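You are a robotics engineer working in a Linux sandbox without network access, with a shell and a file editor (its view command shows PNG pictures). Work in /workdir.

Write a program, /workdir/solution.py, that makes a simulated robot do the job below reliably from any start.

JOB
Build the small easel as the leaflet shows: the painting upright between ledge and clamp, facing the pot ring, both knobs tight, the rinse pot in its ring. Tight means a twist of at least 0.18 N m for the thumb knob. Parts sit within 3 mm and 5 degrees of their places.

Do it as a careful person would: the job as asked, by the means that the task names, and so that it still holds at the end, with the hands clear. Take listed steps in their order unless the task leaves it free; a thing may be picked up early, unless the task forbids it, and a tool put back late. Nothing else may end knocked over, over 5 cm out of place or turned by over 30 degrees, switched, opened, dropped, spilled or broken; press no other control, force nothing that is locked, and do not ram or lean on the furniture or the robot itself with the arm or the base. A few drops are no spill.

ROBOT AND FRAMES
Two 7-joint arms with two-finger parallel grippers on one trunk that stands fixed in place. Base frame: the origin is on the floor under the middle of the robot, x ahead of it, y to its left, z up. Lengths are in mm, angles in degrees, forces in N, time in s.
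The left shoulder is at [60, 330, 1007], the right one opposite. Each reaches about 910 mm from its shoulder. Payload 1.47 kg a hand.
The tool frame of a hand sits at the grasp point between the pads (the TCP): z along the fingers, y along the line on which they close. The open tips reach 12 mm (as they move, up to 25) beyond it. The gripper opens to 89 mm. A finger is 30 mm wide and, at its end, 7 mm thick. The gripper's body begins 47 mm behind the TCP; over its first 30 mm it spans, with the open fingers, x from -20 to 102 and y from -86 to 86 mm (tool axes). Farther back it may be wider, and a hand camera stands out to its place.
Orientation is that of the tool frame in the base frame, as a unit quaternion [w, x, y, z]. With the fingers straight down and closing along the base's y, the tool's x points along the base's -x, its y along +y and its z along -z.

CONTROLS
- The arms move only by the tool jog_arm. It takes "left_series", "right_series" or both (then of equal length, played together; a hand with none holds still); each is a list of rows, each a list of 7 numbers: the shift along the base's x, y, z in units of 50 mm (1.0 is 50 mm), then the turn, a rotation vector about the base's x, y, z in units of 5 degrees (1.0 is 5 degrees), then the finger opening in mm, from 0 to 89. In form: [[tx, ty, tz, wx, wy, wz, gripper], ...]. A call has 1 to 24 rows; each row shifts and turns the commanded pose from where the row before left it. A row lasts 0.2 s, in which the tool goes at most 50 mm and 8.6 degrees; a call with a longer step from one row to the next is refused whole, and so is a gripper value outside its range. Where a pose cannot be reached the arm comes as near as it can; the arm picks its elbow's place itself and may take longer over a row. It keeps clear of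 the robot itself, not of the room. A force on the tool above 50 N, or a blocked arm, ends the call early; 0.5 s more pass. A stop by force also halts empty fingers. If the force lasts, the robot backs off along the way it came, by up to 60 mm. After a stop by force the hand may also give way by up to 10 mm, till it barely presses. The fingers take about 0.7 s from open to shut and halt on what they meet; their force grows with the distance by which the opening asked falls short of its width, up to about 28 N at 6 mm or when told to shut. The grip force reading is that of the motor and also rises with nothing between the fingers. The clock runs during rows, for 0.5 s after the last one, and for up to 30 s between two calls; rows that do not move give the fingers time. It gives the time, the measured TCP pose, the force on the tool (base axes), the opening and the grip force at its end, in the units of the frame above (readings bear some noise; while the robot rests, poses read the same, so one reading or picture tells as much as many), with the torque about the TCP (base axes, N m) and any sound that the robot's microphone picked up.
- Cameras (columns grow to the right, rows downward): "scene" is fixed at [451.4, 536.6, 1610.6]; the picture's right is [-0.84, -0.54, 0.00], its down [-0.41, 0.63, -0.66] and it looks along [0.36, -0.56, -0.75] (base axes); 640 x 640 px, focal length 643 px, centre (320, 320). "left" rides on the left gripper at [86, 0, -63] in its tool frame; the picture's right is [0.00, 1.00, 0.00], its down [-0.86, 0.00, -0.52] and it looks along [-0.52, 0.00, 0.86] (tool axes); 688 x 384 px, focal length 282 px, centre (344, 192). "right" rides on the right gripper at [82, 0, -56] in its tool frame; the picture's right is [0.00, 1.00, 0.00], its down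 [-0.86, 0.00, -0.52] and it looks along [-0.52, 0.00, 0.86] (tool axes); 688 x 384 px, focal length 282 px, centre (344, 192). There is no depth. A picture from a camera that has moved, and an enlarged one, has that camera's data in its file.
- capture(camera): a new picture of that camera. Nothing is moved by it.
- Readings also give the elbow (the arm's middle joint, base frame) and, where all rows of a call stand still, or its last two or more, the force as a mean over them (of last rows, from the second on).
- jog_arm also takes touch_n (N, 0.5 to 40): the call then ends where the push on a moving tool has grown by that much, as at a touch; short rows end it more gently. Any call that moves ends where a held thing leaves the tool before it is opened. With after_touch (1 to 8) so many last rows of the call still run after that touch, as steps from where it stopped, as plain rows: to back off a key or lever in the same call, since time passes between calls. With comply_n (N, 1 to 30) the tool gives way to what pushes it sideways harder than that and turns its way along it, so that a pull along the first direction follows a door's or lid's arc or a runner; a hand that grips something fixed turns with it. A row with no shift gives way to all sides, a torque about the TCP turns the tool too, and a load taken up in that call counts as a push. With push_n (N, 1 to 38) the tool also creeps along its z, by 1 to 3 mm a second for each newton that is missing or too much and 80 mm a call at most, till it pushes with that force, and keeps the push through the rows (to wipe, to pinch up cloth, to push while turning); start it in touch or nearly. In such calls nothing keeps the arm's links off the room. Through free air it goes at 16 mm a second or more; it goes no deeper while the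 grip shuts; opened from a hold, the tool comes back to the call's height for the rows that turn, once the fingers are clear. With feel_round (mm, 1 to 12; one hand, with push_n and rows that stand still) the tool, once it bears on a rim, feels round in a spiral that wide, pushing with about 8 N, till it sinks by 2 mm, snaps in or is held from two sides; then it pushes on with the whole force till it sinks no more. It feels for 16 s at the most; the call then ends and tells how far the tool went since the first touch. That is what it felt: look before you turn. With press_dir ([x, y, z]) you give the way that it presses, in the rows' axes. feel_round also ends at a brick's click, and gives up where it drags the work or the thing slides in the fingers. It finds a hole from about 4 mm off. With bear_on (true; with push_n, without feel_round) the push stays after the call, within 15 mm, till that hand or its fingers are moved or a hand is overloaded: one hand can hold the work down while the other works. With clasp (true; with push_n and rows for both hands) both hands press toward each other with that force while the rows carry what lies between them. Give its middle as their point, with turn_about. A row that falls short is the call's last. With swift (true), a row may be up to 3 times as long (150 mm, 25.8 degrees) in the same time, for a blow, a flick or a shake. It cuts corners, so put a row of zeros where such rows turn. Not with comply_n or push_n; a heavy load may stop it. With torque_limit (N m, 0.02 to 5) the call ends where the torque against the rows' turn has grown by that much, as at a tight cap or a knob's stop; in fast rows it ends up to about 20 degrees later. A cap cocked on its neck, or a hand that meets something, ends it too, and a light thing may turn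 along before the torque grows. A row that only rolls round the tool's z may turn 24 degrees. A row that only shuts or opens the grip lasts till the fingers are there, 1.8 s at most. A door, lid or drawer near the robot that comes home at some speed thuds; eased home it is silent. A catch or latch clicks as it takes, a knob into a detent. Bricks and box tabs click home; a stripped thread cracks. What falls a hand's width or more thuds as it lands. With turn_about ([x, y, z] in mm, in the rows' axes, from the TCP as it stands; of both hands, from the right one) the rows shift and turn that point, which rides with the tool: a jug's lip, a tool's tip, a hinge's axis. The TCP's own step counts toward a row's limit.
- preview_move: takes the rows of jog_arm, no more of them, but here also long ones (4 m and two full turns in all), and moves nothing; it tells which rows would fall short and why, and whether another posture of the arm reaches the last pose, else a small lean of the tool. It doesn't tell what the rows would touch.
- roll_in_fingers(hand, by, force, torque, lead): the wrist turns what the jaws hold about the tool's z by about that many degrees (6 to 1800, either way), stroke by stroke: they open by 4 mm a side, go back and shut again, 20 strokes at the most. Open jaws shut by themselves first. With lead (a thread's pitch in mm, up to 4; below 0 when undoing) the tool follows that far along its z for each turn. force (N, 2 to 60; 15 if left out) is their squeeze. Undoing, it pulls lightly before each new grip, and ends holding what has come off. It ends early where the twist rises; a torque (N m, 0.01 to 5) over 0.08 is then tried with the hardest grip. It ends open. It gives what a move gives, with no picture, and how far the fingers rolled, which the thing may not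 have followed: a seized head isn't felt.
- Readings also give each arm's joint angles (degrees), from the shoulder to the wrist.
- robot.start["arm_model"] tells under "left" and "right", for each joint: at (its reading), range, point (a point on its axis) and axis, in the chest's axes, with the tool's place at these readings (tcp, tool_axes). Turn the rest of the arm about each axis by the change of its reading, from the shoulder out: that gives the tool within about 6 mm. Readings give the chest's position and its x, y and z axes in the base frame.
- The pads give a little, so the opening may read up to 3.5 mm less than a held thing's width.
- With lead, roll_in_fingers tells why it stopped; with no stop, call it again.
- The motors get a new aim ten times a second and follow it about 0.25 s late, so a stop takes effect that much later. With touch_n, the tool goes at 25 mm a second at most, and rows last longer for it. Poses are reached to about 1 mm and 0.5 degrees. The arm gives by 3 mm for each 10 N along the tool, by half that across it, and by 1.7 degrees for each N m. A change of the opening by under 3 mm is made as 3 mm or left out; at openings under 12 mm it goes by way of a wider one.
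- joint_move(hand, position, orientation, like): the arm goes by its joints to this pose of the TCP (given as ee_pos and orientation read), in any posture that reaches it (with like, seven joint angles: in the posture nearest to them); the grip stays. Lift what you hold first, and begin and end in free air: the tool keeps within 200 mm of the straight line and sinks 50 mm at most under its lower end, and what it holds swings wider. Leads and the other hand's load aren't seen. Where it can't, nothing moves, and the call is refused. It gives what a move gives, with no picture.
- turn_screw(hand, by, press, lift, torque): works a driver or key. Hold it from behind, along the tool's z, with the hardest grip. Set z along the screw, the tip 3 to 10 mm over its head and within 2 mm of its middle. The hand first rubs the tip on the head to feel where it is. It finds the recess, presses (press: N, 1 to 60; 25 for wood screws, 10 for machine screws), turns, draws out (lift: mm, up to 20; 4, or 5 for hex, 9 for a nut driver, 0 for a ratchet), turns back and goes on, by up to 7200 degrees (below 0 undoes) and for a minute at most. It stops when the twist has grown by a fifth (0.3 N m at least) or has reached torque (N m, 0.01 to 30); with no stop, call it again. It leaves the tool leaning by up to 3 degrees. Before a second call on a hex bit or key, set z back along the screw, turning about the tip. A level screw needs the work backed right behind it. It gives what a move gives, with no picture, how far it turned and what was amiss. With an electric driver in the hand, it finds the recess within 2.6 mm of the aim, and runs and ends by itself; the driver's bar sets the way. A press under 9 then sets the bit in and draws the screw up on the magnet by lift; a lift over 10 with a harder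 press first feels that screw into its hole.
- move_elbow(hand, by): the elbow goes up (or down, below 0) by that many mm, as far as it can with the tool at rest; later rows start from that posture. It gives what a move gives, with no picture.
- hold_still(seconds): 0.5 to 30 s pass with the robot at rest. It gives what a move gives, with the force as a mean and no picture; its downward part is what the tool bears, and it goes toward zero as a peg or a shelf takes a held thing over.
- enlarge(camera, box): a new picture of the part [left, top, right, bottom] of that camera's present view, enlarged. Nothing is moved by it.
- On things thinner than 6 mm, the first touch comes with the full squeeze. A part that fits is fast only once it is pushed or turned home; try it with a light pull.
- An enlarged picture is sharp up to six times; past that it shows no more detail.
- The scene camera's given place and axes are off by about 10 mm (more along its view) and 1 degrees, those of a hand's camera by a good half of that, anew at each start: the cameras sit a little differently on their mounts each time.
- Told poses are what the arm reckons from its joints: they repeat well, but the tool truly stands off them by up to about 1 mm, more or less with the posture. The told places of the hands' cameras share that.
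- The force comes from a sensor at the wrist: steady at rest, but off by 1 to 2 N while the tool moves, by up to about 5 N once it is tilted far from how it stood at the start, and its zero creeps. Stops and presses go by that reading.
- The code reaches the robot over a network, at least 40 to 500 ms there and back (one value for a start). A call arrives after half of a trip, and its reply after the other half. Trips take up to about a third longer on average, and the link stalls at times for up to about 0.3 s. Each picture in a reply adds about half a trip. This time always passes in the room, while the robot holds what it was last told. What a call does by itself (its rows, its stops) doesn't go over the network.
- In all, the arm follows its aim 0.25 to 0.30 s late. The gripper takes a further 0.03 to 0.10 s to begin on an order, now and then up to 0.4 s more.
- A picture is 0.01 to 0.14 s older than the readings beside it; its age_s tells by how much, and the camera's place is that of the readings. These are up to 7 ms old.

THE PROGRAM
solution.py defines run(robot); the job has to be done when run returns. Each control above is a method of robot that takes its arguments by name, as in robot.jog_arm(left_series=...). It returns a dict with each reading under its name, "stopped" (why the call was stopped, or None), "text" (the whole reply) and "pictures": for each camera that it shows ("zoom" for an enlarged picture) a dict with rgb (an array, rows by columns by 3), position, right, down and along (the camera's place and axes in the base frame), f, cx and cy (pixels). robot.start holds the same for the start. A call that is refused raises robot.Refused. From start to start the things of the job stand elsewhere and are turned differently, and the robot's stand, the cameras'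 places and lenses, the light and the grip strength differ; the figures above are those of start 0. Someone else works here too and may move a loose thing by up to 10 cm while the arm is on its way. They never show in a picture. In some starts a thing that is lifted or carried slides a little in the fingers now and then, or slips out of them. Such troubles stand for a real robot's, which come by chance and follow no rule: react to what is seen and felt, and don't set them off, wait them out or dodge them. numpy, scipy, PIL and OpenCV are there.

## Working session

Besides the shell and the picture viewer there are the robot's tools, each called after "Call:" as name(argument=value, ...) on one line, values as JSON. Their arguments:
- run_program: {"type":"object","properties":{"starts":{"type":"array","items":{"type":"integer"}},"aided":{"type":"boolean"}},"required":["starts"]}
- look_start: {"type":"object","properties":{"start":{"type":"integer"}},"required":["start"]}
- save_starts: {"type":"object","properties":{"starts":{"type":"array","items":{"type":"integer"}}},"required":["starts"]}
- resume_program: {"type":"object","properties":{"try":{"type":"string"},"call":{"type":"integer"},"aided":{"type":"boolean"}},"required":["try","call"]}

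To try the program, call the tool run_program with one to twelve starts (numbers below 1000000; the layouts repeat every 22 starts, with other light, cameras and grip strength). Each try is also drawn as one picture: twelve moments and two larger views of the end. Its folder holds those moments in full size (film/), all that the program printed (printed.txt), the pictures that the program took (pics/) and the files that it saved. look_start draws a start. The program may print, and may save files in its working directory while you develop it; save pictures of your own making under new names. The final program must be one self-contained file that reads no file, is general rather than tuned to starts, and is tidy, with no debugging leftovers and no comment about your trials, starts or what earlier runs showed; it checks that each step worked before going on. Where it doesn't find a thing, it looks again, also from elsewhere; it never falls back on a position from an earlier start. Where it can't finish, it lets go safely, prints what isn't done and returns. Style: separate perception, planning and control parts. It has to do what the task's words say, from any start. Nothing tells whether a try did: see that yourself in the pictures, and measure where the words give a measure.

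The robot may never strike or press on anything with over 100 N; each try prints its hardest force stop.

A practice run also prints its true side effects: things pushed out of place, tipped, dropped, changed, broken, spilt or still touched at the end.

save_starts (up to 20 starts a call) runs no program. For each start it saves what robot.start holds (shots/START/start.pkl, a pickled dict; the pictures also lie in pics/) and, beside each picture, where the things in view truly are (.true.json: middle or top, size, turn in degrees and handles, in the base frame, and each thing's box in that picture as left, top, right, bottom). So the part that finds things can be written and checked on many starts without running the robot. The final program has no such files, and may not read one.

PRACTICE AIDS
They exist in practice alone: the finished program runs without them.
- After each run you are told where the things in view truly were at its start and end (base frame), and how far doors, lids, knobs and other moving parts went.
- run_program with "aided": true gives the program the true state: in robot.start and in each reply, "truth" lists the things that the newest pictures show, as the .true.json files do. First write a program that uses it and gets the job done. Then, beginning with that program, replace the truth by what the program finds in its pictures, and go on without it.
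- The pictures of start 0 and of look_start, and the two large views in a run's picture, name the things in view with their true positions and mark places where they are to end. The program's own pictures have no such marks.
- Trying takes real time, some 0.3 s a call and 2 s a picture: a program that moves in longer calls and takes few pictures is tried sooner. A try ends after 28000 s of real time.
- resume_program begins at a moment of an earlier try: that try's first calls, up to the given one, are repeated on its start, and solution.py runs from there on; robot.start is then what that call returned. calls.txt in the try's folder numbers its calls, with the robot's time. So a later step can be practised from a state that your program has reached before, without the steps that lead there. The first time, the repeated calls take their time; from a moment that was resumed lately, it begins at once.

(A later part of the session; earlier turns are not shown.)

```bash
cd /workdir/dev; cat src/60_eyes.py src/50_control.py
```

```text
# ======================================================================================
# Looking: takes the pictures and keeps the world's things where they show them
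# ======================================================================================
TABLE_AREA = (490, -640), (1000, 480)
# How far the parts that do not keep to their seats may shift and turn, in their own axes.
PLAY = dict(mast=(0, 0, 0, .3, .3, 1), painting=(2.5, 1.5, 0, 1.5, 0, 1), clamp=(.7, .7, .2, 5, 0, 1))


class Eyes:
    """Knows from where to look, and what to make of the views."""

    def __init__(self, control):
        self.control, self.world, self.planner = control, control.world, control.planner
        self.first_pictures = control.robot.start["pictures"]
        self.used = {hand: [] for hand in HANDS}    # camera poses that were looked from

    def whole(self, camera, picture=None):
        picture = picture or self.control.call("capture", camera=camera)["pictures"][camera]
        view = View(picture, camera, self.world)
        colour = view.measure_table()
        if colour is not None:
            view.table_colour = self.world.table_colours[camera] = colour
        return view

    def close_up(self, camera, point, size):
        """An enlarged view round a point, about `size` mm high."""
        picture, arm = self.first_pictures[camera], self.world.arms.get(camera)
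        C = arm.T @ arm.lens if arm else camera_pose(picture) @ self.world.lens_errors[camera]
        local, full = apply(inv(C), point), np.array(np.shape(picture["rgb"])[1::-1])
        share = size * picture["f"] / max(local[2], 1) / full[1]
        if share > .9:
            return self.whole(camera)
        half = full / 2 * max(share, 1 / 6)
        middle = np.clip(local[:2] / local[2] * picture["f"] + full / 2, half, full - half)
        corners = np.r_[middle - half, middle + half].round().astype(int).tolist()
        reply = self.control.call("enlarge", camera=camera, box=corners)
        return View(reply["pictures"]["zoom"], camera, self.world)

    def move_to_see(self, hand, points, distances, elevations, without=()):
        """Brings a hand's camera where it sees the points from a new side; tells whether it could."""
        arm, target = self.world.arms[hand], points.mean(0)
        boxes, balls = self.world.solids(without), self.world.arms[OTHER[hand]].balls()
        steepness = np.sin(np.radians(np.median(elevations)))

        def worth(C):
            novelty = min([apart(C, E)[1] + apart(C, E)[0] / 8 for E in self.used[hand][-4:]] + [60])
            return (novelty / 20 - 4 * abs(unit(C[:3, 3] - target)[2] - steepness)
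                    - 4 * hidden(points, C[:3, 3], boxes, balls).mean())
        q = self.planner.lookout(arm, target, worth, distances, balls, elevations)
        if q is None or not self.control.travel(arm, q):
            return False
        self.used[hand].append(arm.T @ arm.lens)
        return True

    def look_down(self, hand, spot, distances):
        """Views of a spot on the table: one, or none."""
        points = grid(np.subtract(spot, 60), np.add(spot, 61), 30, TABLE_Z + 10)
        return [self.whole(hand)] if self.move_to_see(hand, points, distances, (45, 60, 75)) else []

    def look_at(self, things, poses):
        """Views of parts on the easel that may have any of the poses."""
        points = np.vstack([apply(T, some(thing.shape.balls[:, :3], 8)) for thing, T in zip(things, poses)])
        middle, span = points.mean(0), max(norm(np.ptp(points, axis=0)) * 1.2, 160)
        views = [self.close_up(hand, middle, span) for hand in HANDS
                 if self.move_to_see(hand, points, (320, 390), (20, 35, 50), things)]
        return views + [self.close_up("scene", middle, span + 200)]

    def look_round(self):
        """Views of the table's middle and views of its two halves."""
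        middle, halves, scene = [], [], self.whole("scene")
        spots = dict(left=[(680, 230), (620, 180)], right=[(740, -400), (660, -380)])
        halves += self.look_down("right", spots["right"][0], (380, 440))
        for hand, spot in (("left", spots["left"][0]), ("right", spots["right"][1])):
            for distance in (300, 370, 330):
                middle += self.look_down(hand, (690, -100), (distance,))
            halves += self.look_down(hand, spot, (380, 440))
        halves += self.look_down("left", spots["left"][1], (380, 440))
        return middle, [scene] + halves

    def survey(self):
        """Finds how the cameras sit and where everything lies."""
        world = self.world
        at_start = [self.whole(camera, picture) for camera, picture in self.first_pictures.items()]
        for arm in world.arms.values():
            self.control.grip(arm, 15)
        for _ in range(3):
            middle, views = self.look_round()
            base = calibrate(world, [view for view in middle + views[:1] if view.table_colour is not None])
            if base:
                break
        else:
            raise Trouble("the base is not to be seen")
        for view in at_start + views:
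            view.first = view.told @ world.lens_errors[view.camera]
        world.things, base.place = [base], 0
        world.table_edge = find_table_edge([view for view in at_start + views + middle
                                            if view.table_colour is not None])
        views += middle[::3]
        world.things += search(views, ["leaflet"], grid((780, -100), (1200, 400), 16), world.things)
        self.add_missing(views, grid(*TABLE_AREA))
        parts = [thing for thing in world.things if thing.kind not in ("leaflet", "stand")]
        fit_lenses(world, list({id(view): view for view in views + middle}.values()),
                   [on_table(thing, 3, 3) for thing in parts], (2, 1.5, 1, 1))
        self.find_missing()
        world.unseen = []

    def add_missing(self, views, spots, rests=USUAL_WAY):
        """Searches the views for the parts that are not yet found."""
        on_plate = box_distances(spots + Z * 5, self.world.one("base").boxes()[:1])[:, 0] < 0
        spots = spots + np.outer(on_plate, Z * PLATE)
        for kinds in self.world.missing():
            for thing in search(views, kinds, spots, self.world.things, rests):
                self.world.things.append(thing)
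                if thing.kind == "painting" and not self.world.all("stand"):
                    self.world.things.append(Thing("stand", thing.T @ shift(z=-STAND_FOOT)))

    def find_missing(self, near=None):
        """Looks again, from new sides, for the parts that are not found: first near a given point."""
        if near is not None and self.world.missing():
            near = np.clip(near[:2], np.add(TABLE_AREA[0], 60), (820, 330))
            views = [view for hand in HANDS for view in self.look_down(hand, near, (330, 420, 520))]
            views.append(self.close_up("scene", np.r_[near, TABLE_Z], 500))
            self.add_missing(views, grid(np.maximum(near - 200, TABLE_AREA[0]), near + 200), ANY_WAY)
        for x in (620, 780):
            if self.world.missing():
                views = []
                for hand, y in (("left", 260), ("right", -420), ("left", 20), ("right", -200)):
                    views += self.look_down(hand, (x, y), (380, 460))
                views.append(self.whole("scene"))
                self.add_missing(views, grid(*TABLE_AREA), ANY_WAY)

    def relocate(self, thing, views, radius):
        """Sets a standing thing to its best match within the radius; tells whether there is one."""
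        known = self.world.standing(without=[thing] + self.world.all("stand") * (thing.kind == "painting"))
        if thing.kind == "base":
            known = [other for other in known if not other.mounted]
        screens = [b for other in known for b in solids_of(other.shape, other.T)]
        screens += self.world.solids(without=self.world.standing())
        middle, k = thing.middle, thing.shape.rest_like(thing.T)
        spots = grid(middle - radius, middle + radius + 1, 6 if radius < 60 else 9)
        options = [judge(views, on_table(thing, 4, 4), screens, .7)]
        options += finds(views, thing.kind, spots, known, slice(k, k + 1), most=3)
        best = max(options, key=lambda find: find.weight + .03 * (find is options[0]))
        if best.quality < FOUND:
            return False
        T = min((best.thing.T @ S for S in thing.shape.same), key=lambda T: apart(T, thing.T)[1])
        if thing.kind in ("knob", "pot"):
            T = frame(T[:3, 3], thing.T[:3, 1], T[:3, 2])
        change = T @ inv(thing.T)
        for other in self.world.things:
            if (other is thing or thing.kind == "base" and other.mounted or thing.kind == "painting"
                    and other.kind == "stand" and norm(other.middle - thing.middle) < 80):
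                other.T = change @ other.T
        return True

    def refresh(self, views, without=()):
        """Checks that the things in view still stand where they did, and follows those that do not."""
        for thing in self.world.standing(without):
            if thing.kind == "base" or not (thing.mounted or thing.kind in ("stand", "leaflet")):
                find = judge(views, on_table(thing, 3, 3), self.world.solids(without=[thing]), .7)
                if find.share > .35 and find.quality < .3:
                    self.relocate(thing, views, 130)

    def before_pick(self, arm, thing):
        """Finds exactly where the part under a hand lies."""
        views = [self.whole(arm.name), self.whole("scene")]
        self.refresh(views, without=[thing])
        if not (self.relocate(thing, views, 30) or self.relocate(thing, views, 130)):
            if thing.kind != "base":
                self.world.things.remove(thing)
            raise Trouble(f"the {thing.kind} is not where it was")
        if thing.kind == "mast":
            self.find_stud(thing, views[:1])

    def find_stud(self, mast, views):
        """Turns the belief about a mast round if the views show the stud at its other end."""
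        views = views + [self.close_up("scene", apply(mast.T, Z * z), 120) for z in (0, MAST_WOOD)]
        shares = []
        for T in (mast.T, mast.T @ END_FOR_END):
            model = Model(Thing("mast", T), (Freedom(.7, .7, 1, 0, 0, 0), T))
            model.shape = STUD
            fit(views, [model], self.world.solids(), (1.5, 1))
            shares.append((model.support * model.seen + .4 * 15) / (model.seen + 15))
        if shares[1] > shares[0] + .12:
            mast.T = mast.T @ END_FOR_END

    def between_fingers(self, arm, thing):
        """Whether a part is still there now that the hand has come down on it."""
        model = on_table(thing, 2, 2)
        fit([self.whole(arm.name)], [model], self.world.solids(without=[thing]), (2, 1.2))
        return model.support > .3 or model.seen < 15

    def views_of(self, point, size, arm):
        """Views of a point by the easel: from the working arm, the other arm and the scene camera."""
        base = self.world.one("base")
        span = norm(point - base.middle) + 260
        return [self.whole(arm.name), self.close_up(OTHER[arm.name], point, size),
                self.close_up("scene", (point + base.middle) / 2, span)]

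    def easel_models(self):
        """Models of the mounted parts; they slide together, lean together, and each has its play."""
        base = self.world.one("base")
        slide = Freedom(3, 3, .8, .1, .1, 1), pose(base.middle)
        lean = Freedom(0, 0, 0, .3, .3, .5), base.T @ MAST_FRAME
        models = [Model(base, slide)]
        for thing in self.world.things:
            if thing.mounted and thing is not base:
                pivot = Z * 17 if thing.kind == "mast" else thing.shape.middle
                play = Freedom(*PLAY.get(thing.kind, (.9, .9, .5, 1, 1, 1.5))), thing.T @ pose(pivot)
                on_masts = thing.kind not in ("pot", "spacer", "ledge")
                models.append(Model(thing, play, *[lean] * on_masts, slide))
        return models

    def fit_easel(self, views, extra=()):
        """Fits the easel, and further models, to the views; gives the models with the base first."""
        screens = self.world.solids(without=[thing for thing in self.world.things if thing.mounted]
                                    + [model.thing for model in extra])
        for _ in range(2):
            for view in views[1:]:
                view.links = [(Freedom(.6, .6, .6, .06, .06, .06), view.first)]
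            base, *parts = self.easel_models()
            fit(views, [base, *parts, *extra], screens)
            for model in parts:
                if model.thing.kind not in PLAY:
                    del model.links[0]
            if base.support > .45 or base.seen < 40:
                return [base, *parts, *extra]
            if not self.relocate(base.thing, views, 130):
                break
        raise Trouble("the easel is not where it was")

    def after_slide(self, thing, shape, views, F, sizes):
        """The pose that best suits a part which may have slid and turned about the frame F."""
        screens = self.world.solids(without=[thing])
        samples = [some(shape.edges[in_sight(view, shape, thing.T, screens)], 160) for view in views]
        poses, scores = climb(lambda poses, slack: edge_match(views, samples, poses, slack),
                              np.repeat(thing.T[None], 8, 0), F[:3, :3], apply(inv(thing.T), F[:3, 3]),
                              sizes, 5, 40)
        return poses[scores.argmax()]

    def before_placing(self, arm, point):
        """Finds exactly how a hand holds its part, and how the easel stands to it."""
        thing = arm.held
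        shape = SQUEEZED_PAINTING if thing.kind == "painting" else thing.shape
        views = self.views_of(point, 170 if shape.radius < 60 or thing.kind == "mast" else 260, arm)
        swivel = 3 if shape.radius > 30 else .3     # a small part shows too little of its tilt
        fits = []
        slid = self.after_slide(thing, shape, views, arm.T @ shift(z=15), (7, 0, 7, 0, 3 * swivel, 0))
        for T in (thing.T, slid):
            model = Model(thing, (Freedom(3, .4, 3, min(swivel, .6), swivel, .6), arm.T))
            model.first, model.shape = T, shape
            fits.append(self.fit_easel(views, [model]))
        models = fits[1] if fits[1][-1].support > fits[0][-1].support + .03 else fits[0]
        for model in models[:-1]:
            model.thing.T = model.T
        if models[-1].support < FOUND and models[-1].seen > 25:
            raise Trouble(f"the {thing.kind} is not seen in the hand")
        thing.T = models[-1].T
        if thing.kind == "mast":
            self.find_stud(thing, views[:2])
        arm.in_hand = inv(arm.T) @ thing.T

    def examine(self, views, things):
        """Finds how the easel stands; gives those of the things that are in view and yet not seen."""
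        for thing in things:
            if thing.kind == "painting":
                thing.T = self.after_slide(thing, thing.shape, views, thing.T, (4, 0, 0, 0, 0, 0))
        models = self.fit_easel(views)
        for model in models:
            model.thing.T = model.T
        return [model.thing for model in models
                if model.thing in things and model.support < .35 and model.seen > 40]

    def after_placing(self, arm, thing):
        """Finds how a part that a hand has just left sits; tells whether it is seen there."""
        views = self.views_of(thing.middle, max(120, 2.4 * thing.shape.radius), arm)
        return not self.examine(views, [thing])

    def inspect(self, things):
        """Takes a good look at mounted parts; gives those that are not in their places."""
        return self.examine(self.look_at(things, [thing.T for thing in things]), things)

    def find_on_easel(self, kind, number):
        """Looks for a lost part in its seat, or caught on the way down to it."""
        seat = seat_for(self.world, kind, number)
        thing, screens = Thing(kind, seat.T), self.world.solids()
        poses = moved(seat.T, np.outer(np.arange(0, norm(seat.way[-1]) - 8, 4), seat.up))
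        views = self.look_at([thing] * 2, poses[[0, -1]])
        options = []
        for T in poses:
            play = Freedom(1.5, 1.5, 2, 4, 4, 2), pose(apply(T, thing.shape.middle))
            options.append(judge(views, Model(Thing(kind, T), play), screens, .7))
        best = max(options, key=lambda find: find.quality)
        if best.quality > .55:
            thing.place = number
            if norm(best.thing.middle - thing.middle) > 5:
                thing.T = best.thing.T
            self.world.things.append(thing)


# ======================================================================================
# Control
# ======================================================================================
REST = np.array([-10, -20, 0, 125, 0, 50, 0.])      # a posture above and short of the table


class Refusal(Trouble):
    """The robot would not take an order."""


def tool_pose(reply, hand):
    w, x, y, z = reply[hand + "_orientation"]
    return pose(reply[hand + "_ee_pos"], Rotation.from_quat([x, y, z, w]).as_matrix())


class Control:
    """Sends orders to the robot and keeps the world's arms up to date."""

    def __init__(self, robot):
        self.robot, start = robot, robot.start
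        self.world = World({
            hand: Arm(hand, start["arm_model"][hand], start["chest position"],
                      inv(tool_pose(start, hand)) @ camera_pose(start["pictures"][hand]))
            for hand in HANDS})
        self.planner = Planner(self.world)
        self.asked_gap = dict.fromkeys(HANDS, FULL_GAP)
        self.note(start)

    def note(self, reply):
        for hand, arm in self.world.arms.items():
            if hand + "_ee_pos" in reply:
                arm.T, arm.q = tool_pose(reply, hand), np.array(reply[hand + "_joint angles"])
                arm.gap = float(np.clip(reply[hand + "_finger_gap"], 0, FULL_GAP))
                arm.force = np.array(reply[hand + "_wrist_force"])
                if arm.held:
                    arm.held.T = arm.T @ arm.in_hand

    def call(self, name, **arguments):
        try:
            reply = getattr(self.robot, name)(**arguments)
        except self.robot.Refused as refusal:
            raise Refusal(f"{name} refused: {refusal}") from None
        self.note(reply)
        for arm in self.world.arms.values():
            if arm.lost_hold():
                raise Trouble(f"the {arm.held.kind} slipped out of the {arm.name} hand")
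        return reply

    def go(self, arm, goal, room=None):
        """Moves an arm through free air to a posture; the other arm makes way where it must.

        `room` is balls that cover what the arm needs there.
        """
        other = self.world.arms[OTHER[arm.name]]
        if room is None:
            room = np.vstack([arm.link_balls(goal), carried(arm.forward(goal)[0], arm.load_balls())])
        if gap_between(other.balls(), room) < 25:
            self.travel(other, REST)
        if not (self.travel(arm, goal) or self.travel(other, REST) and self.travel(arm, goal)):
            raise Trouble(f"no free way for the {arm.name} arm")

    def travel(self, arm, goal):
        """Follows a free way to a posture; tells whether there was one."""
        for _ in range(8):
            way = [] if np.abs(goal - arm.q).max() < 1 else self.planner.way(arm, goal)
            if way is not None and all(self.swing(arm, q) for q in way):
                return True
            if way is None or self.planner.barred(arm, goal):
                break
        return False

    def swing(self, arm, q):
        """Moves straight in the joints; tells whether the arm got there, and notes a refusal."""
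        T = arm.forward(q)[0]
        x, y, z, w = Rotation.from_matrix(T[:3, :3]).as_quat()
        try:
            reply = self.call("joint_move", hand=arm.name, position=T[:3, 3].tolist(),
                              orientation=[w, x, y, z], like=q.tolist())
        except Refusal:
            self.planner.refused[arm.name].append((arm.q, q))
            return False
        if reply["stopped"]:
            raise Trouble(f"the {arm.name} arm was stopped: {reply['stopped']}")
        return np.abs(arm.q - q).max() < 15

    def rows(self, arm, rows, **options):
        """Plays rows of (shift, turn, opening); tells why they were cut short, if they were."""
        for k in range(0, len(rows), 24):
            series = (np.array(rows[k:k + 24]) / [50, 50, 50, 5, 5, 5, 1]).tolist()
            reply = self.call("jog_arm", **{arm.name + "_series": series}, **options)
            if reply["stopped"]:
                return reply["stopped"]
        return None

    def glide(self, arm, *poses, pace=20., gap=None, **options):
        """Moves the tool along straight lines through the poses, `pace` mm to a row."""
        if gap is not None:
            self.asked_gap[arm.name] = float(np.clip(gap, 0, FULL_GAP))
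        rows = []
        for A, B in zip((arm.T,) + poses, poses):
            step = step_between(A, B)
            n = int(max(norm(step[:3]) / pace, norm(step[3:]) / min(pace / 2, 7))) + 1
            rows += [np.r_[step / n, self.asked_gap[arm.name]]] * n
        return self.rows(arm, rows, **options)

    def grip(self, arm, gap):
        self.asked_gap[arm.name] = float(np.clip(gap, 0, FULL_GAP))
        self.rows(arm, [np.r_[np.zeros(6), self.asked_gap[arm.name]]])

    def close_on(self, arm, thing, grasp):
        """Shuts the fingers on a part; they centre and square it. Tells whether they hold it."""
        off = step_between(np.eye(4), inv(thing.T @ grasp.T) @ arm.T) * [1, 0, 1, 0, 1, 0]
        self.grip(arm, 0)
        if not -(9 if thing.kind == "painting" else 3.5) < arm.gap - grasp.width < 3:
            return False
        arm.held, arm.held_gap, arm.in_hand = thing, arm.gap, inv(grasp.T @ twist(off))
        thing.T, thing.place = arm.T @ arm.in_hand, None
        return True

    def release(self, arm, gap):
        arm.held = None
        self.grip(arm, gap)
```

Call:
run_program(starts=[23,25,20,21], aided=true)

```text
start 23: the program ran to its end; ended at 962 s after 519 calls; force stops 0; side effects: mast knob2 on the floor; picture: runs/021_start23/film.png
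truly, at the start (base frame, mm): easel base middle [655.0, -98.0, 769.0], turned -89.0 degrees; easel mast middle [685.0, 58.0, 748.0], turned -92.0 degrees; spacer block middle [596.0, 206.0, 753.0], turned -72.0 degrees; easel mast middle [748.0, -259.0, 748.0], turned -88.0 degrees; spacer block middle [651.0, 308.0, 753.0], turned -78.0 degrees; canvas ledge middle [756.0, 143.0, 750.0], turned 9.0 degrees; balloon painting middle [818.0, -434.0, 813.0], turned -100.0 degrees; canvas clamp middle [663.0, -362.0, 750.0], turned 9.0 degrees; head rail middle [662.0, -456.0, 747.0], turned -18.0 degrees; rinse pot middle [731.0, 254.0, 765.0], turned -86.0 degrees; thumb knob middle [568.0, 134.0, 749.0], turned -87.0 degrees; thumb knob middle [797.0, 255.0, 749.0], turned -56.0 degrees
truly, at the end (base frame, mm): easel base middle [606.0, -118.0, 769.0], turned 29.0 degrees; easel mast middle [633.0, -54.0, 889.0], turned -61.0 degrees; spacer block middle [546.0, -122.0, 807.0], turned -151.0 degrees; easel mast middle [537.0, -108.0, 889.0], turned 29.0 degrees; spacer block middle [641.0, -68.0, 807.0], turned -61.0 degrees; canvas ledge middle [595.0, -97.0, 832.0], turned 29.0 degrees; balloon painting middle [592.0, -94.0, 901.0], turned 29.0 degrees; canvas clamp middle [582.0, -73.0, 966.0], turned 29.0 degrees; head rail middle [574.0, -62.0, 1002.0], turned 29.0 degrees; rinse pot middle [731.0, 254.0, 765.0], turned -86.0 degrees; thumb knob middle [621.0, -32.0, 1017.0], turned -89.0 degrees; canvas stand middle [814.0, -433.0, 760.0], turned -100.0 degrees
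Trouble: the knob slipped out of the left hand
Trouble: no knob is to be seen
Trouble: no knob is to be seen
Trouble: no knob is to be seen
Trouble: no knob is to be seen
Trouble: no knob is to be seen
Trouble: no knob is to be seen
Not done: knob, pot

start 25: the program ran to its end; ended at 1103 s after 545 calls; force stops 0; side effects: none; picture: runs/021_start25/film.png
truly, at the start (base frame, mm): easel base middle [672.0, -122.0, 769.0], turned -85.0 degrees; easel mast middle [633.0, 58.0, 748.0], turned -90.0 degrees; spacer block middle [511.0, 206.0, 753.0], turned -95.0 degrees; easel mast middle [744.0, -275.0, 748.0], turned -90.0 degrees; spacer block middle [572.0, 252.0, 753.0], turned -92.0 degrees; canvas ledge middle [661.0, 152.0, 750.0], turned -5.0 degrees; balloon painting middle [817.0, -425.0, 813.0], turned -102.0 degrees; canvas clamp middle [598.0, -364.0, 750.0], turned 4.0 degrees; head rail middle [654.0, -464.0, 747.0], turned -29.0 degrees; rinse pot middle [739.0, 277.0, 765.0], turned -63.0 degrees; thumb knob middle [653.0, 234.0, 749.0], turned -99.0 degrees; thumb knob middle [672.0, 298.0, 749.0], turned -75.0 degrees
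truly, at the end (base frame, mm): easel base middle [606.0, -103.0, 769.0], turned 25.0 degrees; easel mast middle [638.0, -42.0, 889.0], turned -65.0 degrees; spacer block middle [545.0, -103.0, 807.0], turned -65.0 degrees; easel mast middle [538.0, -88.0, 889.0], turned 25.0 degrees; spacer block middle [645.0, -56.0, 807.0], turned -65.0 degrees; canvas ledge middle [597.0, -82.0, 832.0], turned 25.0 degrees; balloon painting middle [595.0, -79.0, 901.0], turned 25.0 degrees; canvas clamp middle [585.0, -58.0, 966.0], turned 25.0 degrees; head rail middle [579.0, -46.0, 1002.0], turned 26.0 degrees; rinse pot middle [693.0, -124.0, 781.0], turned -16.0 degrees; thumb knob middle [628.0, -20.0, 1017.0], turned 171.0 degrees; thumb knob middle [528.0, -66.0, 1017.0], turned -89.0 degrees; canvas stand middle [812.0, -424.0, 760.0], turned -102.0 degrees
Trouble: no free way for the right arm
Trouble: no free way for the right arm
Trouble: no free way for the right arm
Trouble: the pot is not where it was
The easel is built.

start 20: the program ran to its end; ended at 1035 s after 447 calls; force stops 0; side effects: none; picture: runs/021_start20/film.png
truly, at the start (base frame, mm): easel base middle [661.0, -88.0, 769.0], turned -81.0 degrees; easel mast middle [686.0, 75.0, 748.0], turned -90.0 degrees; spacer block middle [566.0, 217.0, 753.0], turned -76.0 degrees; easel mast middle [655.0, -265.0, 748.0], turned -99.0 degrees; spacer block middle [671.0, 300.0, 753.0], turned -109.0 degrees; canvas ledge middle [679.0, 133.0, 750.0], turned 4.0 degrees; balloon painting middle [866.0, -436.0, 813.0], turned -94.0 degrees; canvas clamp middle [713.0, -352.0, 750.0], turned 13.0 degrees; head rail middle [627.0, -470.0, 747.0], turned -14.0 degrees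; rinse pot middle [741.0, 246.0, 765.0], turned -95.0 degrees; thumb knob middle [681.0, 206.0, 749.0], turned -97.0 degrees; thumb knob middle [746.0, 312.0, 749.0], turned -97.0 degrees
truly, at the end (base frame, mm): easel base middle [599.0, -93.0, 769.0], turned 20.0 degrees; easel mast middle [534.0, -71.0, 890.0], turned -160.0 degrees; spacer block middle [538.0, -86.0, 807.0], turned -160.0 degrees; easel mast middle [637.0, -34.0, 889.0], turned 20.0 degrees; spacer block middle [642.0, -49.0, 807.0], turned -70.0 degrees; canvas ledge middle [591.0, -71.0, 832.0], turned 20.0 degrees; balloon painting middle [589.0, -67.0, 901.0], turned 20.0 degrees; canvas clamp middle [584.0, -45.0, 966.0], turned 20.0 degrees; head rail middle [578.0, -32.0, 1002.0], turned 20.0 degrees; rinse pot middle [741.0, 251.0, 765.0], turned -89.0 degrees; thumb knob middle [630.0, -11.0, 1017.0], turned -111.0 degrees; thumb knob middle [526.0, -48.0, 1018.0], turned 156.0 degrees
Trouble: the pot could not be gripped
Trouble: the pot could not be gripped
Trouble: the pot could not be gripped
Trouble: the pot could not be gripped
Trouble: the pot could not be gripped
Trouble: the pot could not be gripped
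Trouble: the pot could not be gripped
Trouble: the pot could not be gripped
Not done: pot

start 21: the program ran to its end; ended at 1009 s after 488 calls; force stops 0; side effects: none; picture: runs/021_start21/film.png
truly, at the start (base frame, mm): easel base middle [694.0, -113.0, 769.0], turned -82.0 degrees; easel mast middle [628.0, 84.0, 748.0], turned -101.0 degrees; spacer block middle [594.0, 233.0, 753.0], turned -80.0 degrees; easel mast middle [653.0, -297.0, 748.0], turned -93.0 degrees; spacer block middle [665.0, 315.0, 753.0], turned -100.0 degrees; canvas ledge middle [670.0, 159.0, 750.0], turned -1.0 degrees; balloon painting middle [789.0, -453.0, 813.0], turned -92.0 degrees; canvas clamp middle [625.0, -361.0, 750.0], turned -4.0 degrees; head rail middle [581.0, -463.0, 747.0], turned -21.0 degrees; rinse pot middle [755.0, 245.0, 765.0], turned -70.0 degrees; thumb knob middle [656.0, 228.0, 749.0], turned -84.0 degrees; thumb knob middle [729.0, 331.0, 749.0], turned -67.0 degrees; canvas stand middle [789.0, -453.0, 760.0], turned -92.0 degrees
truly, at the end (base frame, mm): easel base middle [606.0, -86.0, 769.0], turned 25.0 degrees; easel mast middle [639.0, -24.0, 889.0], turned -65.0 degrees; spacer block middle [545.0, -85.0, 807.0], turned -155.0 degrees; easel mast middle [539.0, -70.0, 890.0], turned 25.0 degrees; spacer block middle [645.0, -39.0, 807.0], turned -65.0 degrees; canvas ledge middle [596.0, -65.0, 832.0], turned 25.0 degrees; balloon painting middle [595.0, -61.0, 900.0], turned 25.0 degrees; canvas clamp middle [586.0, -40.0, 966.0], turned 25.0 degrees; head rail middle [580.0, -27.0, 1002.0], turned 25.0 degrees; rinse pot middle [759.0, 249.0, 765.0], turned -58.0 degrees; thumb knob middle [529.0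, -47.0, 1018.0], turned -168.0 degrees; thumb knob middle [629.0, -2.0, 1017.0], turned -104.0 degrees; canvas stand middle [786.0, -453.0, 760.0], turned -91.0 degrees
Trouble: no free way for the left arm
Trouble: no free way for the left arm
Trouble: the pot could not be gripped
Trouble: the pot could not be gripped
Trouble: the pot could not be gripped
Trouble: the pot could not be gripped
Trouble: the pot could not be gripped
Trouble: the pot could not be gripped
Trouble: the pot could not be gripped
Trouble: the pot could not be gripped
Not done: pot
```

```bash
cd /workdir/runs; for s in 20 21; do echo "=== $s"; grep -E "^(#|!!|==|END|  REF)" 021_start$s/log.txt | cut -c1-210 | tail -60; done
```

```text
=== 20
# between_fingers True pot:0.95/66 cpu 0.0
!! Trouble: the pot could not be gripped 
== recover pot 0 call 365 t=926
== find_missing None call 365 t=926
# find_missing [] cpu 0.0
== mount pot 0 call 365 t=926
# next_move right [739.3 245.1 764.9] cost 3.7 table False hook None toolz [0.69, 0.53, -0.5] -> [0.04, 0.86, -0.5] cpu 1.0
# before_pick pot [740.3 247.4 764.8] err [-0.7 -0.6 -0.2] yaw -7.5/-90.0 tilt 0.1/0 cpu 0.7
# between_fingers True pot:0.95/66 cpu 0.0
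!! Trouble: the pot could not be gripped 
== recover pot 0 call 376 t=943
== find_missing None call 376 t=943
# find_missing [] cpu 0.0
== mount pot 0 call 376 t=943
# next_move right [740.3 247.4 764.8] cost 4.0 table False hook None toolz [0.69, 0.53, -0.5] -> [0.04, 0.86, -0.5] cpu 0.9
# before_pick pot [740.3 247.9 764.8] err [-0.7 -0.1 -0.2] yaw -7.5/-90.0 tilt 0.2/0 cpu 0.7
# between_fingers True pot:0.94/74 cpu 0.0
!! Trouble: the pot could not be gripped 
== recover pot 0 call 387 t=961
== find_missing None call 387 t=961
# find_missing [] cpu 0.0
== mount pot 0 call 387 t=961
# next_move right [740.3 247.9 764.8] cost 4.1 table False hook None toolz [0.69, 0.53, -0.5] -> [0.04, 0.86, -0.5] cpu 1.2
# before_pick pot [740.2 248.2 764.7] err [-0.8 -0.8 -0.3] yaw -7.5/-90.0 tilt 0.2/0 cpu 0.7
# between_fingers True pot:0.97/65 cpu 0.0
!! Trouble: the pot could not be gripped 
== recover pot 0 call 396 t=975
== find_missing None call 396 t=975
# find_missing [] cpu 0.0
== mount pot 0 call 396 t=975
# next_move right [740.2 248.2 764.7] cost 4.1 table False hook None toolz [0.69, 0.53, -0.5] -> [0.04, 0.86, -0.5] cpu 1.2
# before_pick pot [740.2 248.3 764.7] err [-0.8 -0.7 -0.3] yaw -7.5/-90.0 tilt 0.2/0 cpu 0.6
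# between_fingers True pot:0.95/66 cpu 0.0
!! Trouble: the pot could not be gripped 
== recover pot 0 call 405 t=988
== find_missing None call 405 t=988
# find_missing [] cpu 0.0
== mount pot 0 call 405 t=988
# next_move right [740.2 248.3 764.7] cost 4.1 table False hook None toolz [0.69, 0.53, -0.5] -> [0.04, 0.86, -0.5] cpu 1.0
# before_pick pot [740.6 249.1 764.6] err [-0.4 -0.9 -0.4] yaw -7.5/-89.0 tilt 0.3/0 cpu 0.6
# between_fingers True pot:0.94/65 cpu 0.0
!! Trouble: the pot could not be gripped 
== recover pot 0 call 414 t=1002
== find_missing None call 414 t=1002
# find_missing [] cpu 0.0
== mount pot 0 call 414 t=1002
# next_move right [740.6 249.1 764.6] cost 4.2 table False hook None toolz [0.69, 0.53, -0.5] -> [0.04, 0.86, -0.5] cpu 1.0
# before_pick pot [740.3 249.9 764.6] err [-0.7 -0.1 -0.4] yaw -7.5/-89.0 tilt 0.3/0 cpu 0.6
# between_fingers True pot:0.96/66 cpu 0.0
!! Trouble: the pot could not be gripped 
== recover pot 0 call 423 t=1015
== find_missing None call 423 t=1015
# find_missing [] cpu 0.0
== mount pot 0 call 423 t=1015
# next_move right [740.3 249.9 764.6] cost 4.2 table False hook None toolz [0.69, 0.53, -0.5] -> [0.64, 0.58, -0.5] cpu 0.9
# before_pick pot [740.4 250.1 764.6] err [-0.6  0.1 -0.4] yaw -7.5/-89.0 tilt 0.3/0 cpu 0.6
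# between_fingers True pot:0.95/66 cpu 0.0
!! Trouble: the pot could not be gripped 
!! Not done: pot 
END t=1034 cpu 114 mem 530
=== 21
# between_fingers True pot:0.83/79 cpu 0.0
!! Trouble: the pot could not be gripped 
== recover pot 0 call 393 t=910
== find_missing None call 393 t=910
# find_missing [] cpu 0.0
== mount pot 0 call 393 t=910
# next_move right [754.3 243.4 765.1] cost 5.0 table False hook None toolz [0.72, 0.48, -0.5] -> [-0.03, 0.86, -0.51] cpu 1.0
# before_pick pot [757.  246.8 764.9] err [-1.  -1.2 -0.1] yaw -11.6/-60.0 tilt 0.0/0 cpu 0.6
# between_fingers True pot:0.86/70 cpu 0.0
!! Trouble: the pot could not be gripped 
== recover pot 0 call 404 t=927
== find_missing None call 404 t=927
# find_missing [] cpu 0.0
== mount pot 0 call 404 t=927
# next_move right [757.  246.8 764.9] cost 5.7 table False hook None toolz [0.72, 0.48, -0.5] -> [-0.03, 0.86, -0.51] cpu 1.0
# before_pick pot [757.2 247.2 764.8] err [-0.8 -0.8 -0.2] yaw -11.6/-59.0 tilt 0.1/0 cpu 0.7
# between_fingers True pot:0.78/78 cpu 0.0
!! Trouble: the pot could not be gripped 
== recover pot 0 call 413 t=939
== find_missing None call 413 t=939
# find_missing [] cpu 0.0
== mount pot 0 call 413 t=939
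# next_move right [757.2 247.2 764.8] cost 5.8 table False hook None toolz [0.72, 0.48, -0.5] -> [-0.03, 0.86, -0.51] cpu 0.8
# before_pick pot [757.  247.4 764.7] err [-1.  -1.6 -0.3] yaw -11.6/-59.0 tilt 0.1/0 cpu 0.6
# between_fingers True pot:0.77/79 cpu 0.0
!! Trouble: the pot could not be gripped 
== recover pot 0 call 422 t=950
== find_missing None call 422 t=950
# find_missing [] cpu 0.0
== mount pot 0 call 422 t=950
# next_move right [757.  247.4 764.7] cost 5.8 table False hook None toolz [0.72, 0.48, -0.5] -> [-0.03, 0.86, -0.51] cpu 1.0
# before_pick pot [757.4 247.8 764.6] err [-0.6 -1.2 -0.4] yaw -11.6/-58.0 tilt 0.1/0 cpu 0.6
# between_fingers True pot:0.83/79 cpu 0.0
!! Trouble: the pot could not be gripped 
== recover pot 0 call 431 t=962
== find_missing None call 431 t=962
# find_missing [] cpu 0.0
== mount pot 0 call 431 t=962
# next_move right [757.4 247.8 764.6] cost 5.9 table False hook None toolz [0.72, 0.48, -0.5] -> [-0.03, 0.86, -0.51] cpu 1.1
# before_pick pot [757.8 247.9 764.5] err [-0.2 -1.1 -0.5] yaw -11.6/-58.0 tilt 0.1/0 cpu 0.7
# between_fingers True pot:0.80/79 cpu 0.0
!! Trouble: the pot could not be gripped 
== recover pot 0 call 440 t=974
== find_missing None call 440 t=974
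# find_missing [] cpu 0.0
== mount pot 0 call 440 t=974
# next_move right [757.8 247.9 764.5] cost 6.0 table False hook None toolz [0.72, 0.48, -0.5] -> [-0.03, 0.86, -0.51] cpu 0.8
# before_pick pot [758.1 247.7 764.4] err [-0.9 -1.3 -0.6] yaw -11.6/-58.0 tilt 0.1/0 cpu 0.6
# between_fingers True pot:0.87/70 cpu 0.0
!! Trouble: the pot could not be gripped 
== recover pot 0 call 449 t=986
== find_missing None call 449 t=986
# find_missing [] cpu 0.0
== mount pot 0 call 449 t=986
# next_move right [758.1 247.7 764.4] cost 6.0 table False hook None toolz [0.72, 0.48, -0.5] -> [-0.03, 0.86, -0.51] cpu 0.8
# before_pick pot [757.9 247.5 764.3] err [-1.1 -1.5 -0.7] yaw -11.6/-58.0 tilt 0.2/0 cpu 0.6
# between_fingers True pot:0.81/79 cpu 0.0
!! Trouble: the pot could not be gripped 
!! Not done: pot 
END t=1009 cpu 128 mem 505
```

View /workdir/runs/021_start25/film.png

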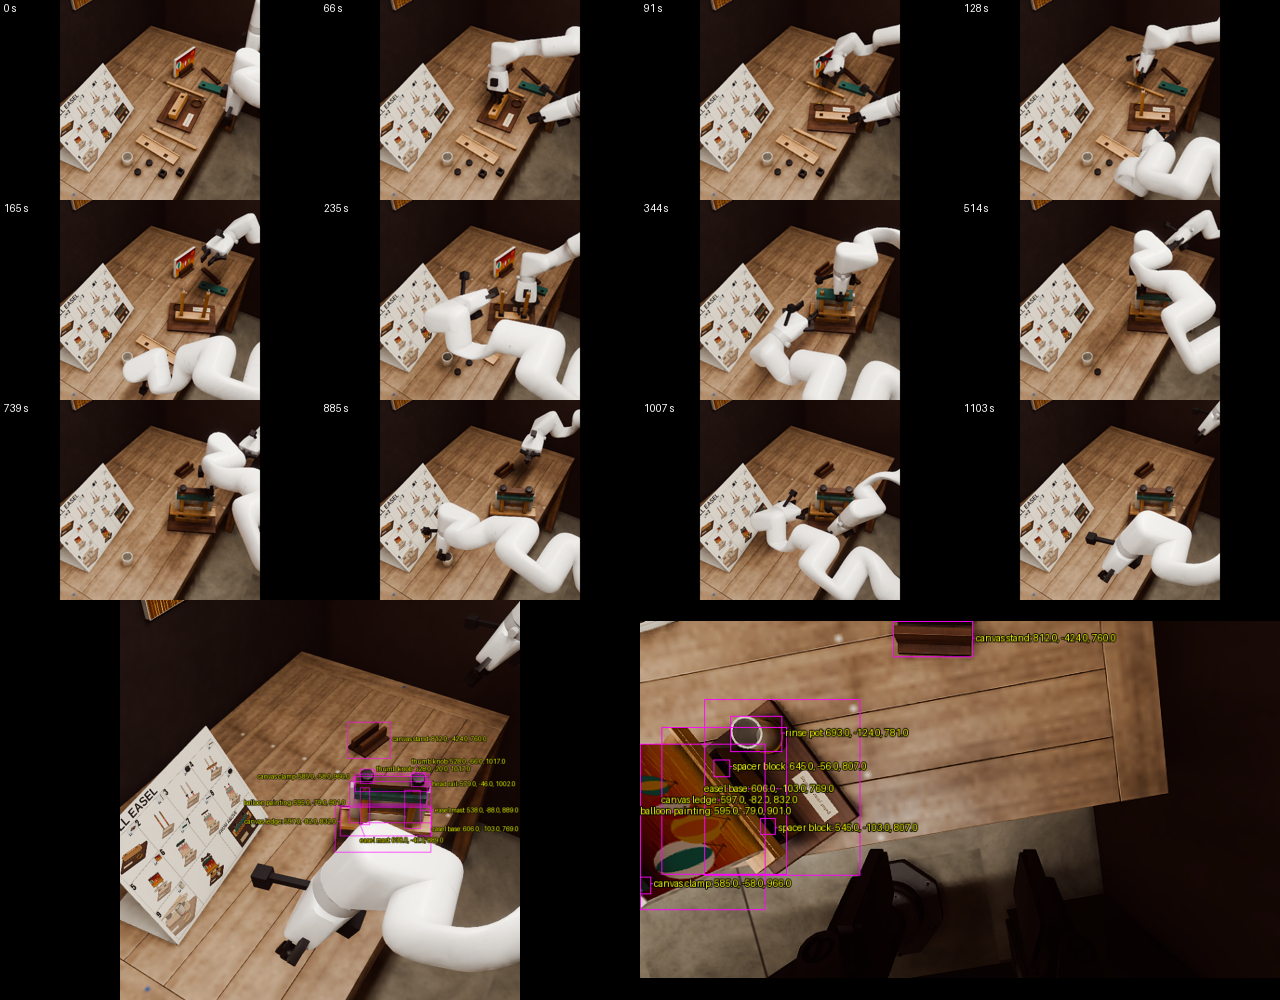

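```bash
cd /workdir/runs; awk '/== mount pot/{f=1} f' 021_start20/log.txt | cut -c1-260 | head -50; echo; awk '/== mount pot/{f=1} f' 021_start21/log.txt | cut -c1-260 | head -60
```

```text
== mount pot 0 call 353 t=900
# next_move right [740.6 245.8 764.9] cost 3.8 table False hook None toolz [0.69, 0.53, -0.5] -> [0.04, 0.86, -0.5] cpu 1.1
  354 joint l [-10. -20.   0. 125.   0.  50.   0.] dq1 t=906 p [525.3, 412.8, 1095.0] F [-1.0, 0.8, -1.1] g 41.6  
  355 joint r [ -3.  54.   3.  36.  51.  77. -89.] dq2 t=908 p [801.0, -168.0, 1073.1] F [1.8, -0.5, -1.4] g 0.0  
  356 joint r [ 49.  57.  -8.  43.  41.  19. -30.] dq3 t=911 p [677.7, 293.8, 1084.9] F [0.3, 0.2, -0.3] g 0.0  
  357 joint r [ 49.  72.  -8.  53.  41.  -6. -30.] dq3 t=913 p [717.3, 227.4, 846.8] F [0.4, -0.4, -0.1] g 0.0  
  358 jog_a r (1, [0.0, 0.0, 0.0, 0.0, 0.0, 0.0, 69.0])   t=915 p [717.5, 227.0, 847.8] F [0.2, -0.1, -0.2] g 69.2  
  359 capture right
  360 capture scene
# before_pick pot [739.3 245.1 764.9] err [-1.7 -0.9 -0.1] yaw -7.5/-95.0 tilt 0.1/0 cpu 0.6
  361 jog_a r (4, [-1.7, 0.2, -54.9, -0.2, -0.0, 0.2, 69.0]) touch_n=8   t=919 p [715.7, 227.5, 793.0] F [0.4, 0.3, -0.4] g 69.2  
  362 capture right
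# between_fingers True pot:0.95/66 cpu 0.0
  363 jog_a r (1, [0.0, 0.0, 0.0, 0.0, 0.0, 0.0, 0.0])   t=922 p [716.4, 227.5, 794.3] F [0.7, -0.4, 2.2] g 40.8  
  364 jog_a r (1, [0.0, 0.0, 0.0, 0.0, 0.0, 0.0, 69.0])   t=924 p [715.9, 227.4, 793.1] F [0.2, -0.1, -0.1] g 68.4  
  365 jog_a r (7, [-0.1, -0.2, 54.8, 0.1, 0.1, -0.2, 69.0])   t=926 p [716.1, 228.0, 847.9] F [0.3, 0.1, -0.2] g 68.4  
!! Trouble: the pot could not be gripped 
== recover pot 0 call 365 t=926
== find_missing None call 365 t=926
# find_missing [] cpu 0.0
== mount pot 0 call 365 t=926
# next_move right [739.3 245.1 764.9] cost 3.7 table False hook None toolz [0.69, 0.53, -0.5] -> [0.04, 0.86, -0.5] cpu 1.0
  366 joint l [ 32.  13.   3.  88. -24.  64.  58.] dq1 t=929 p [601.6, 37.6, 1096.9] F [-1.1, 0.8, -1.3] g 41.6  
  367 joint l [ 57.  42.   1.  55. -30.  77.  82.] dq1 t=931 p [528.6, -187.7, 1013.4] F [-1.1, 0.5, -1.5] g 41.6  
  368 joint r [ 48.  72.  -7.  54.  40.  -6. -30.] dq4 t=932 p [716.3, 227.3, 847.8] F [0.1, 0.2, -0.3] g 68.4  
  369 jog_a r (1, [0.0, 0.0, 0.0, 0.0, 0.0, 0.0, 69.0])   t=933 p [716.4, 227.2, 847.8] F [0.2, 0.1, -0.4] g 68.4  
  370 capture right
  371 capture scene
# before_pick pot [740.3 247.4 764.8] err [-0.7 -0.6 -0.2] yaw -7.5/-90.0 tilt 0.1/0 cpu 0.7
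  372 jog_a r (4, [0.4, 2.3, -55.0, 0.1, 0.0, -0.2, 69.0]) touch_n=8   t=937 p [716.9, 229.5, 793.2] F [0.0, 0.1, -0.4] g 68.4  
  373 capture right
# between_fingers True pot:0.95/66 cpu 0.0
  374 jog_a r (1, [0.0, 0.0, 0.0, 0.0, 0.0, 0.0, 0.0])   t=940 p [716.8, 229.5, 793.3] F [-0.1, -0.1, -0.3] g 41.6  
  375 jog_a r (1, [0.0, 0.0, 0.0, 0.0, 0.0, 0.0, 69.0])   t=941 p [716.8, 229.5, 793.3] F [0.1, 0.2, -0.4] g 68.4  
  376 jog_a r (7, [-0.0, -0.0, 54.5, 0.0, 0.0, 0.1, 69.0])   t=943 p [716.2, 229.6, 847.0] F [0.3, 0.1, -0.2] g 68.4  
!! Trouble: the pot could not be gripped 
== recover pot 0 call 376 t=943
== find_missing None call 376 t=943
# find_missing [] cpu 0.0
== mount pot 0 call 376 t=943
# next_move right [740.3 247.4 764.8] cost 4.0 table False hook None toolz [0.69, 0.53, -0.5] -> [0.04, 0.86, -0.5] cpu 0.9
  377 joint l [ 55.  37.  -2.  57. -27.  77.  75.] dq0 t=946 p [545.4, -156.9, 1051.7] F [-1.2, 1.4, -0.8] g 41.6  
  378 joint l [-10. -20.   0. 125.   0.  50.   0.] dq0 t=948 p [525.3, 412.6, 1095.7] F [-1.0, 1.0, -0.9] g 41.6  
  379 joint r [ 52.  74. -14.  49.  57.  -3. -40.] dq4 t=950 p [717.2, 229.0, 847.7] F [0.4, -0.1, -0.3] g 68.4  
  380 jog_a r (1, [0.0, 0.0, 0.0, 0.0, 0.0, 0.0, 69.0])   t=951 p [716.8, 229.4, 848.0] F [0.3, 0.1, -0.3] g 68.4  
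  381 capture right
  382 capture scene
# before_pick pot [740.3 247.9 764.8] err [-0.7 -0.1 -0.2] yaw -7.5/-90.0 tilt 0.2/0 cpu 0.7
  383 jog_a r (4, [-0.0, 0.6, -55.3, 0.0, 0.0, 0.1, 69.0]) touch_n=8   t=955 p [716.6, 230.0, 793.6] F [0.2, 0.1, -0.5] g 68.4  
  384 capture right

== mount pot 0 call 378 t=880
# next_move right [754.4 245.2 765.2] cost 5.3 table False hook None toolz [0.72, 0.48, -0.5] -> [-0.03, 0.86, -0.51] cpu 1.1
  379 joint l [ 42.  13. -11.  78.  52.  86.   1.] dq2 t=885 p [424.2, -129.8, 1194.9] F [-0.8, -0.6, 0.2] g 41.5  
  380 joint l [ 56.  39.  -2.  63. -29.  73.  82.] dq0 t=888 p [535.9, -169.2, 1003.0] F [-0.8, -0.4, 0.0] g 41.5  
  381 joint l [15.  9.  9. 84.  4. 53. 75.] dq1 t=892 p [647.4, 67.4, 1190.0] F [-1.2, -0.1, 0.1] g 41.5  
  382 joint l [-10. -20.   0. 125.   0.  50.   0.] dq0 t=894 p [525.6, 412.4, 1094.7] F [-0.8, -0.3, -0.2] g 41.5  
  383 joint r [ -2.  40.   7.  69.  54.  50. -97.] dq1 t=896 p [810.0, -179.4, 1022.7] F [-0.6, -1.6, -0.1] g 0.0  
  384 joint r [ 53.  63. -24.  36.  43.  25. -15.] dq6 t=899 p [682.6, 296.4, 1066.7] F [-0.4, -1.4, 0.4] g 0.0  
  385 joint r [ 53.  78. -24.  46.  43.  -0. -15.] dq7 t=900 p [730.2, 228.8, 848.1] F [0.3, -2.0, 0.5] g 0.0  
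  386 jog_a r (1, [0.0, 0.0, 0.0, 0.0, 0.0, 0.0, 69.0])   t=902 p [730.2, 228.8, 848.3] F [-0.5, -1.5, 0.4] g 69.1  
  387 capture right
  388 capture scene
# before_pick pot [754.3 243.4 765.1] err [-0.7 -1.6  0.1] yaw -11.6/-70.0 tilt 0.1/0 cpu 0.6
  389 jog_a r (4, [-0.5, -1.6, -55.2, 0.1, -0.1, 0.0, 69.0]) touch_n=8   t=905 p [729.1, 227.2, 793.7] F [-0.7, -1.3, 0.4] g 69.1  
  390 capture right
# between_fingers True pot:0.83/79 cpu 0.0
  391 jog_a r (1, [0.0, 0.0, 0.0, 0.0, 0.0, 0.0, 0.0])   t=907 p [729.2, 227.6, 795.2] F [-0.8, -2.0, 2.8] g 39.1  
  392 jog_a r (1, [0.0, 0.0, 0.0, 0.0, 0.0, 0.0, 69.0])   t=908 p [729.1, 227.8, 792.9] F [0.0, -1.5, -0.1] g 68.9  
  393 jog_a r (7, [0.6, -0.6, 55.2, 0.2, 0.0, 0.0, 69.0])   t=910 p [730.0, 226.1, 847.8] F [-0.8, -1.3, 0.0] g 68.9  
!! Trouble: the pot could not be gripped 
== recover pot 0 call 393 t=910
== find_missing None call 393 t=910
# find_missing [] cpu 0.0
== mount pot 0 call 393 t=910
# next_move right [754.3 243.4 765.1] cost 5.0 table False hook None toolz [0.72, 0.48, -0.5] -> [-0.03, 0.86, -0.51] cpu 1.0
  394 joint l [ 24.  -1.  -8.  72. -25.  69.  48.] dq6 t=914 p [616.1, 259.3, 1365.7] F [-0.9, -0.2, -0.1] g 41.5  
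  395 joint l [ 56.  39.  -2.  63. -29.  73.  82.] dq1 t=916 p [535.9, -168.5, 1003.3] F [-1.6, -0.3, -0.1] g 41.5  
  396 joint r [ 53.  77. -23.  47.  41.  -1. -15.] dq1 t=917 p [730.0, 226.7, 848.6] F [-0.3, -1.8, 0.3] g 68.9  
  397 jog_a r (1, [0.0, 0.0, 0.0, 0.0, 0.0, 0.0, 69.0])   t=918 p [729.8, 226.8, 848.4] F [-0.5, -1.4, 0.3] g 68.9  
  398 capture right
  399 capture scene
# before_pick pot [757.  246.8 764.9] err [-1.  -1.2 -0.1] yaw -11.6/-60.0 tilt 0.0/0 cpu 0.6
  400 jog_a r (4, [2.5, 3.7, -55.5, 0.2, 0.2, -0.0, 69.0]) touch_n=8   t=922 p [732.4, 231.5, 793.0] F [-0.3, -1.5, 0.4] g 68.9  
  401 capture right
# between_fingers True pot:0.86/70 cpu 0.0
  402 jog_a r (1, [0.0, 0.0, 0.0, 0.0, 0.0, 0.0, 0.0])   t=923 p [732.5, 231.4, 793.2] F [-0.8, -1.8, 0.7] g 42.5  
  403 jog_a r (1, [0.0, 0.0, 0.0, 0.0, 0.0, 0.0, 69.0])   t=925 p [732.5, 231.4, 793.3] F [-0.5, -1.7, 0.3] g 69.1  
  404 jog_a r (7, [-0.1, -0.9, 54.6, -0.2, -0.2, -0.0, 69.0])   t=927 p [732.0, 230.6, 847.0] F [-0.2, -1.4, 0.5] g 69.1  
!! Trouble: the pot could not be gripped 
== recover pot 0 call 404 t=927
== find_missing None call 404 t=927
# find_missing [] cpu 0.0
== mount pot 0 call 404 t=927
# next_move right [757.  246.8 764.9] cost 5.7 table False hook None toolz [0.72, 0.48, -0.5] -> [-0.03, 0.86, -0.51] cpu 1.0
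  405 joint r [ 52.  78. -22.  46.  33.  -1.  -7.] dq1 t=929 p [732.7, 229.8, 847.5] F [-0.5, -1.5, 0.5] g 69.1  
  406 jog_a r (1, [0.0, 0.0, 0.0, 0.0, 0.0, 0.0, 69.0])   t=930 p [732.6, 230.0, 847.8] F [-0.5, -1.7, 0.4] g 69.1  
  407 capture right
  408 capture scene
# before_pick pot [757.2 247.2 764.8] err [-0.8 -0.8 -0.2] yaw -11.6/-59.0 tilt 0.1/0 cpu 0.7
  409 jog_a r (4, [-0.1, 1.0, -55.0, -0.2, -0.2, -0.0, 69.0]) touch_n=8   t=934 p [732.3, 231.5, 792.9] F [-0.9, -1.8, 0.0] g 69.1  
  410 capture right
# between_fingers True pot:0.78/78 cpu 0.0
  411 jog_a r (1, [0.0, 0.0, 0.0, 0.0, 0.0, 0.0, 0.0])   t=936 p [732.2, 231.6, 793.0] F [-0.5, -2.0, 0.3] g 42.0  
  412 jog_a r (1, [0.0, 0.0, 0.0, 0.0, 0.0, 0.0, 69.0])   t=937 p [732.2, 231.6, 793.1] F [-0.4, -2.0, -0.1] g 68.9  
  413 jog_a r (7, [0.3, -0.7, 54.7, 0.3, 0.2, 0.0, 69.0])   t=939 p [732.9, 230.9, 847.2] F [-0.5, -1.5, 0.5] g 68.9  
!! Trouble: the pot could not be gripped 
== recover pot 0 call 413 t=939
== find_missing None call 413 t=939
# find_missing [] cpu 0.0
== mount pot 0 call 413 t=939
```

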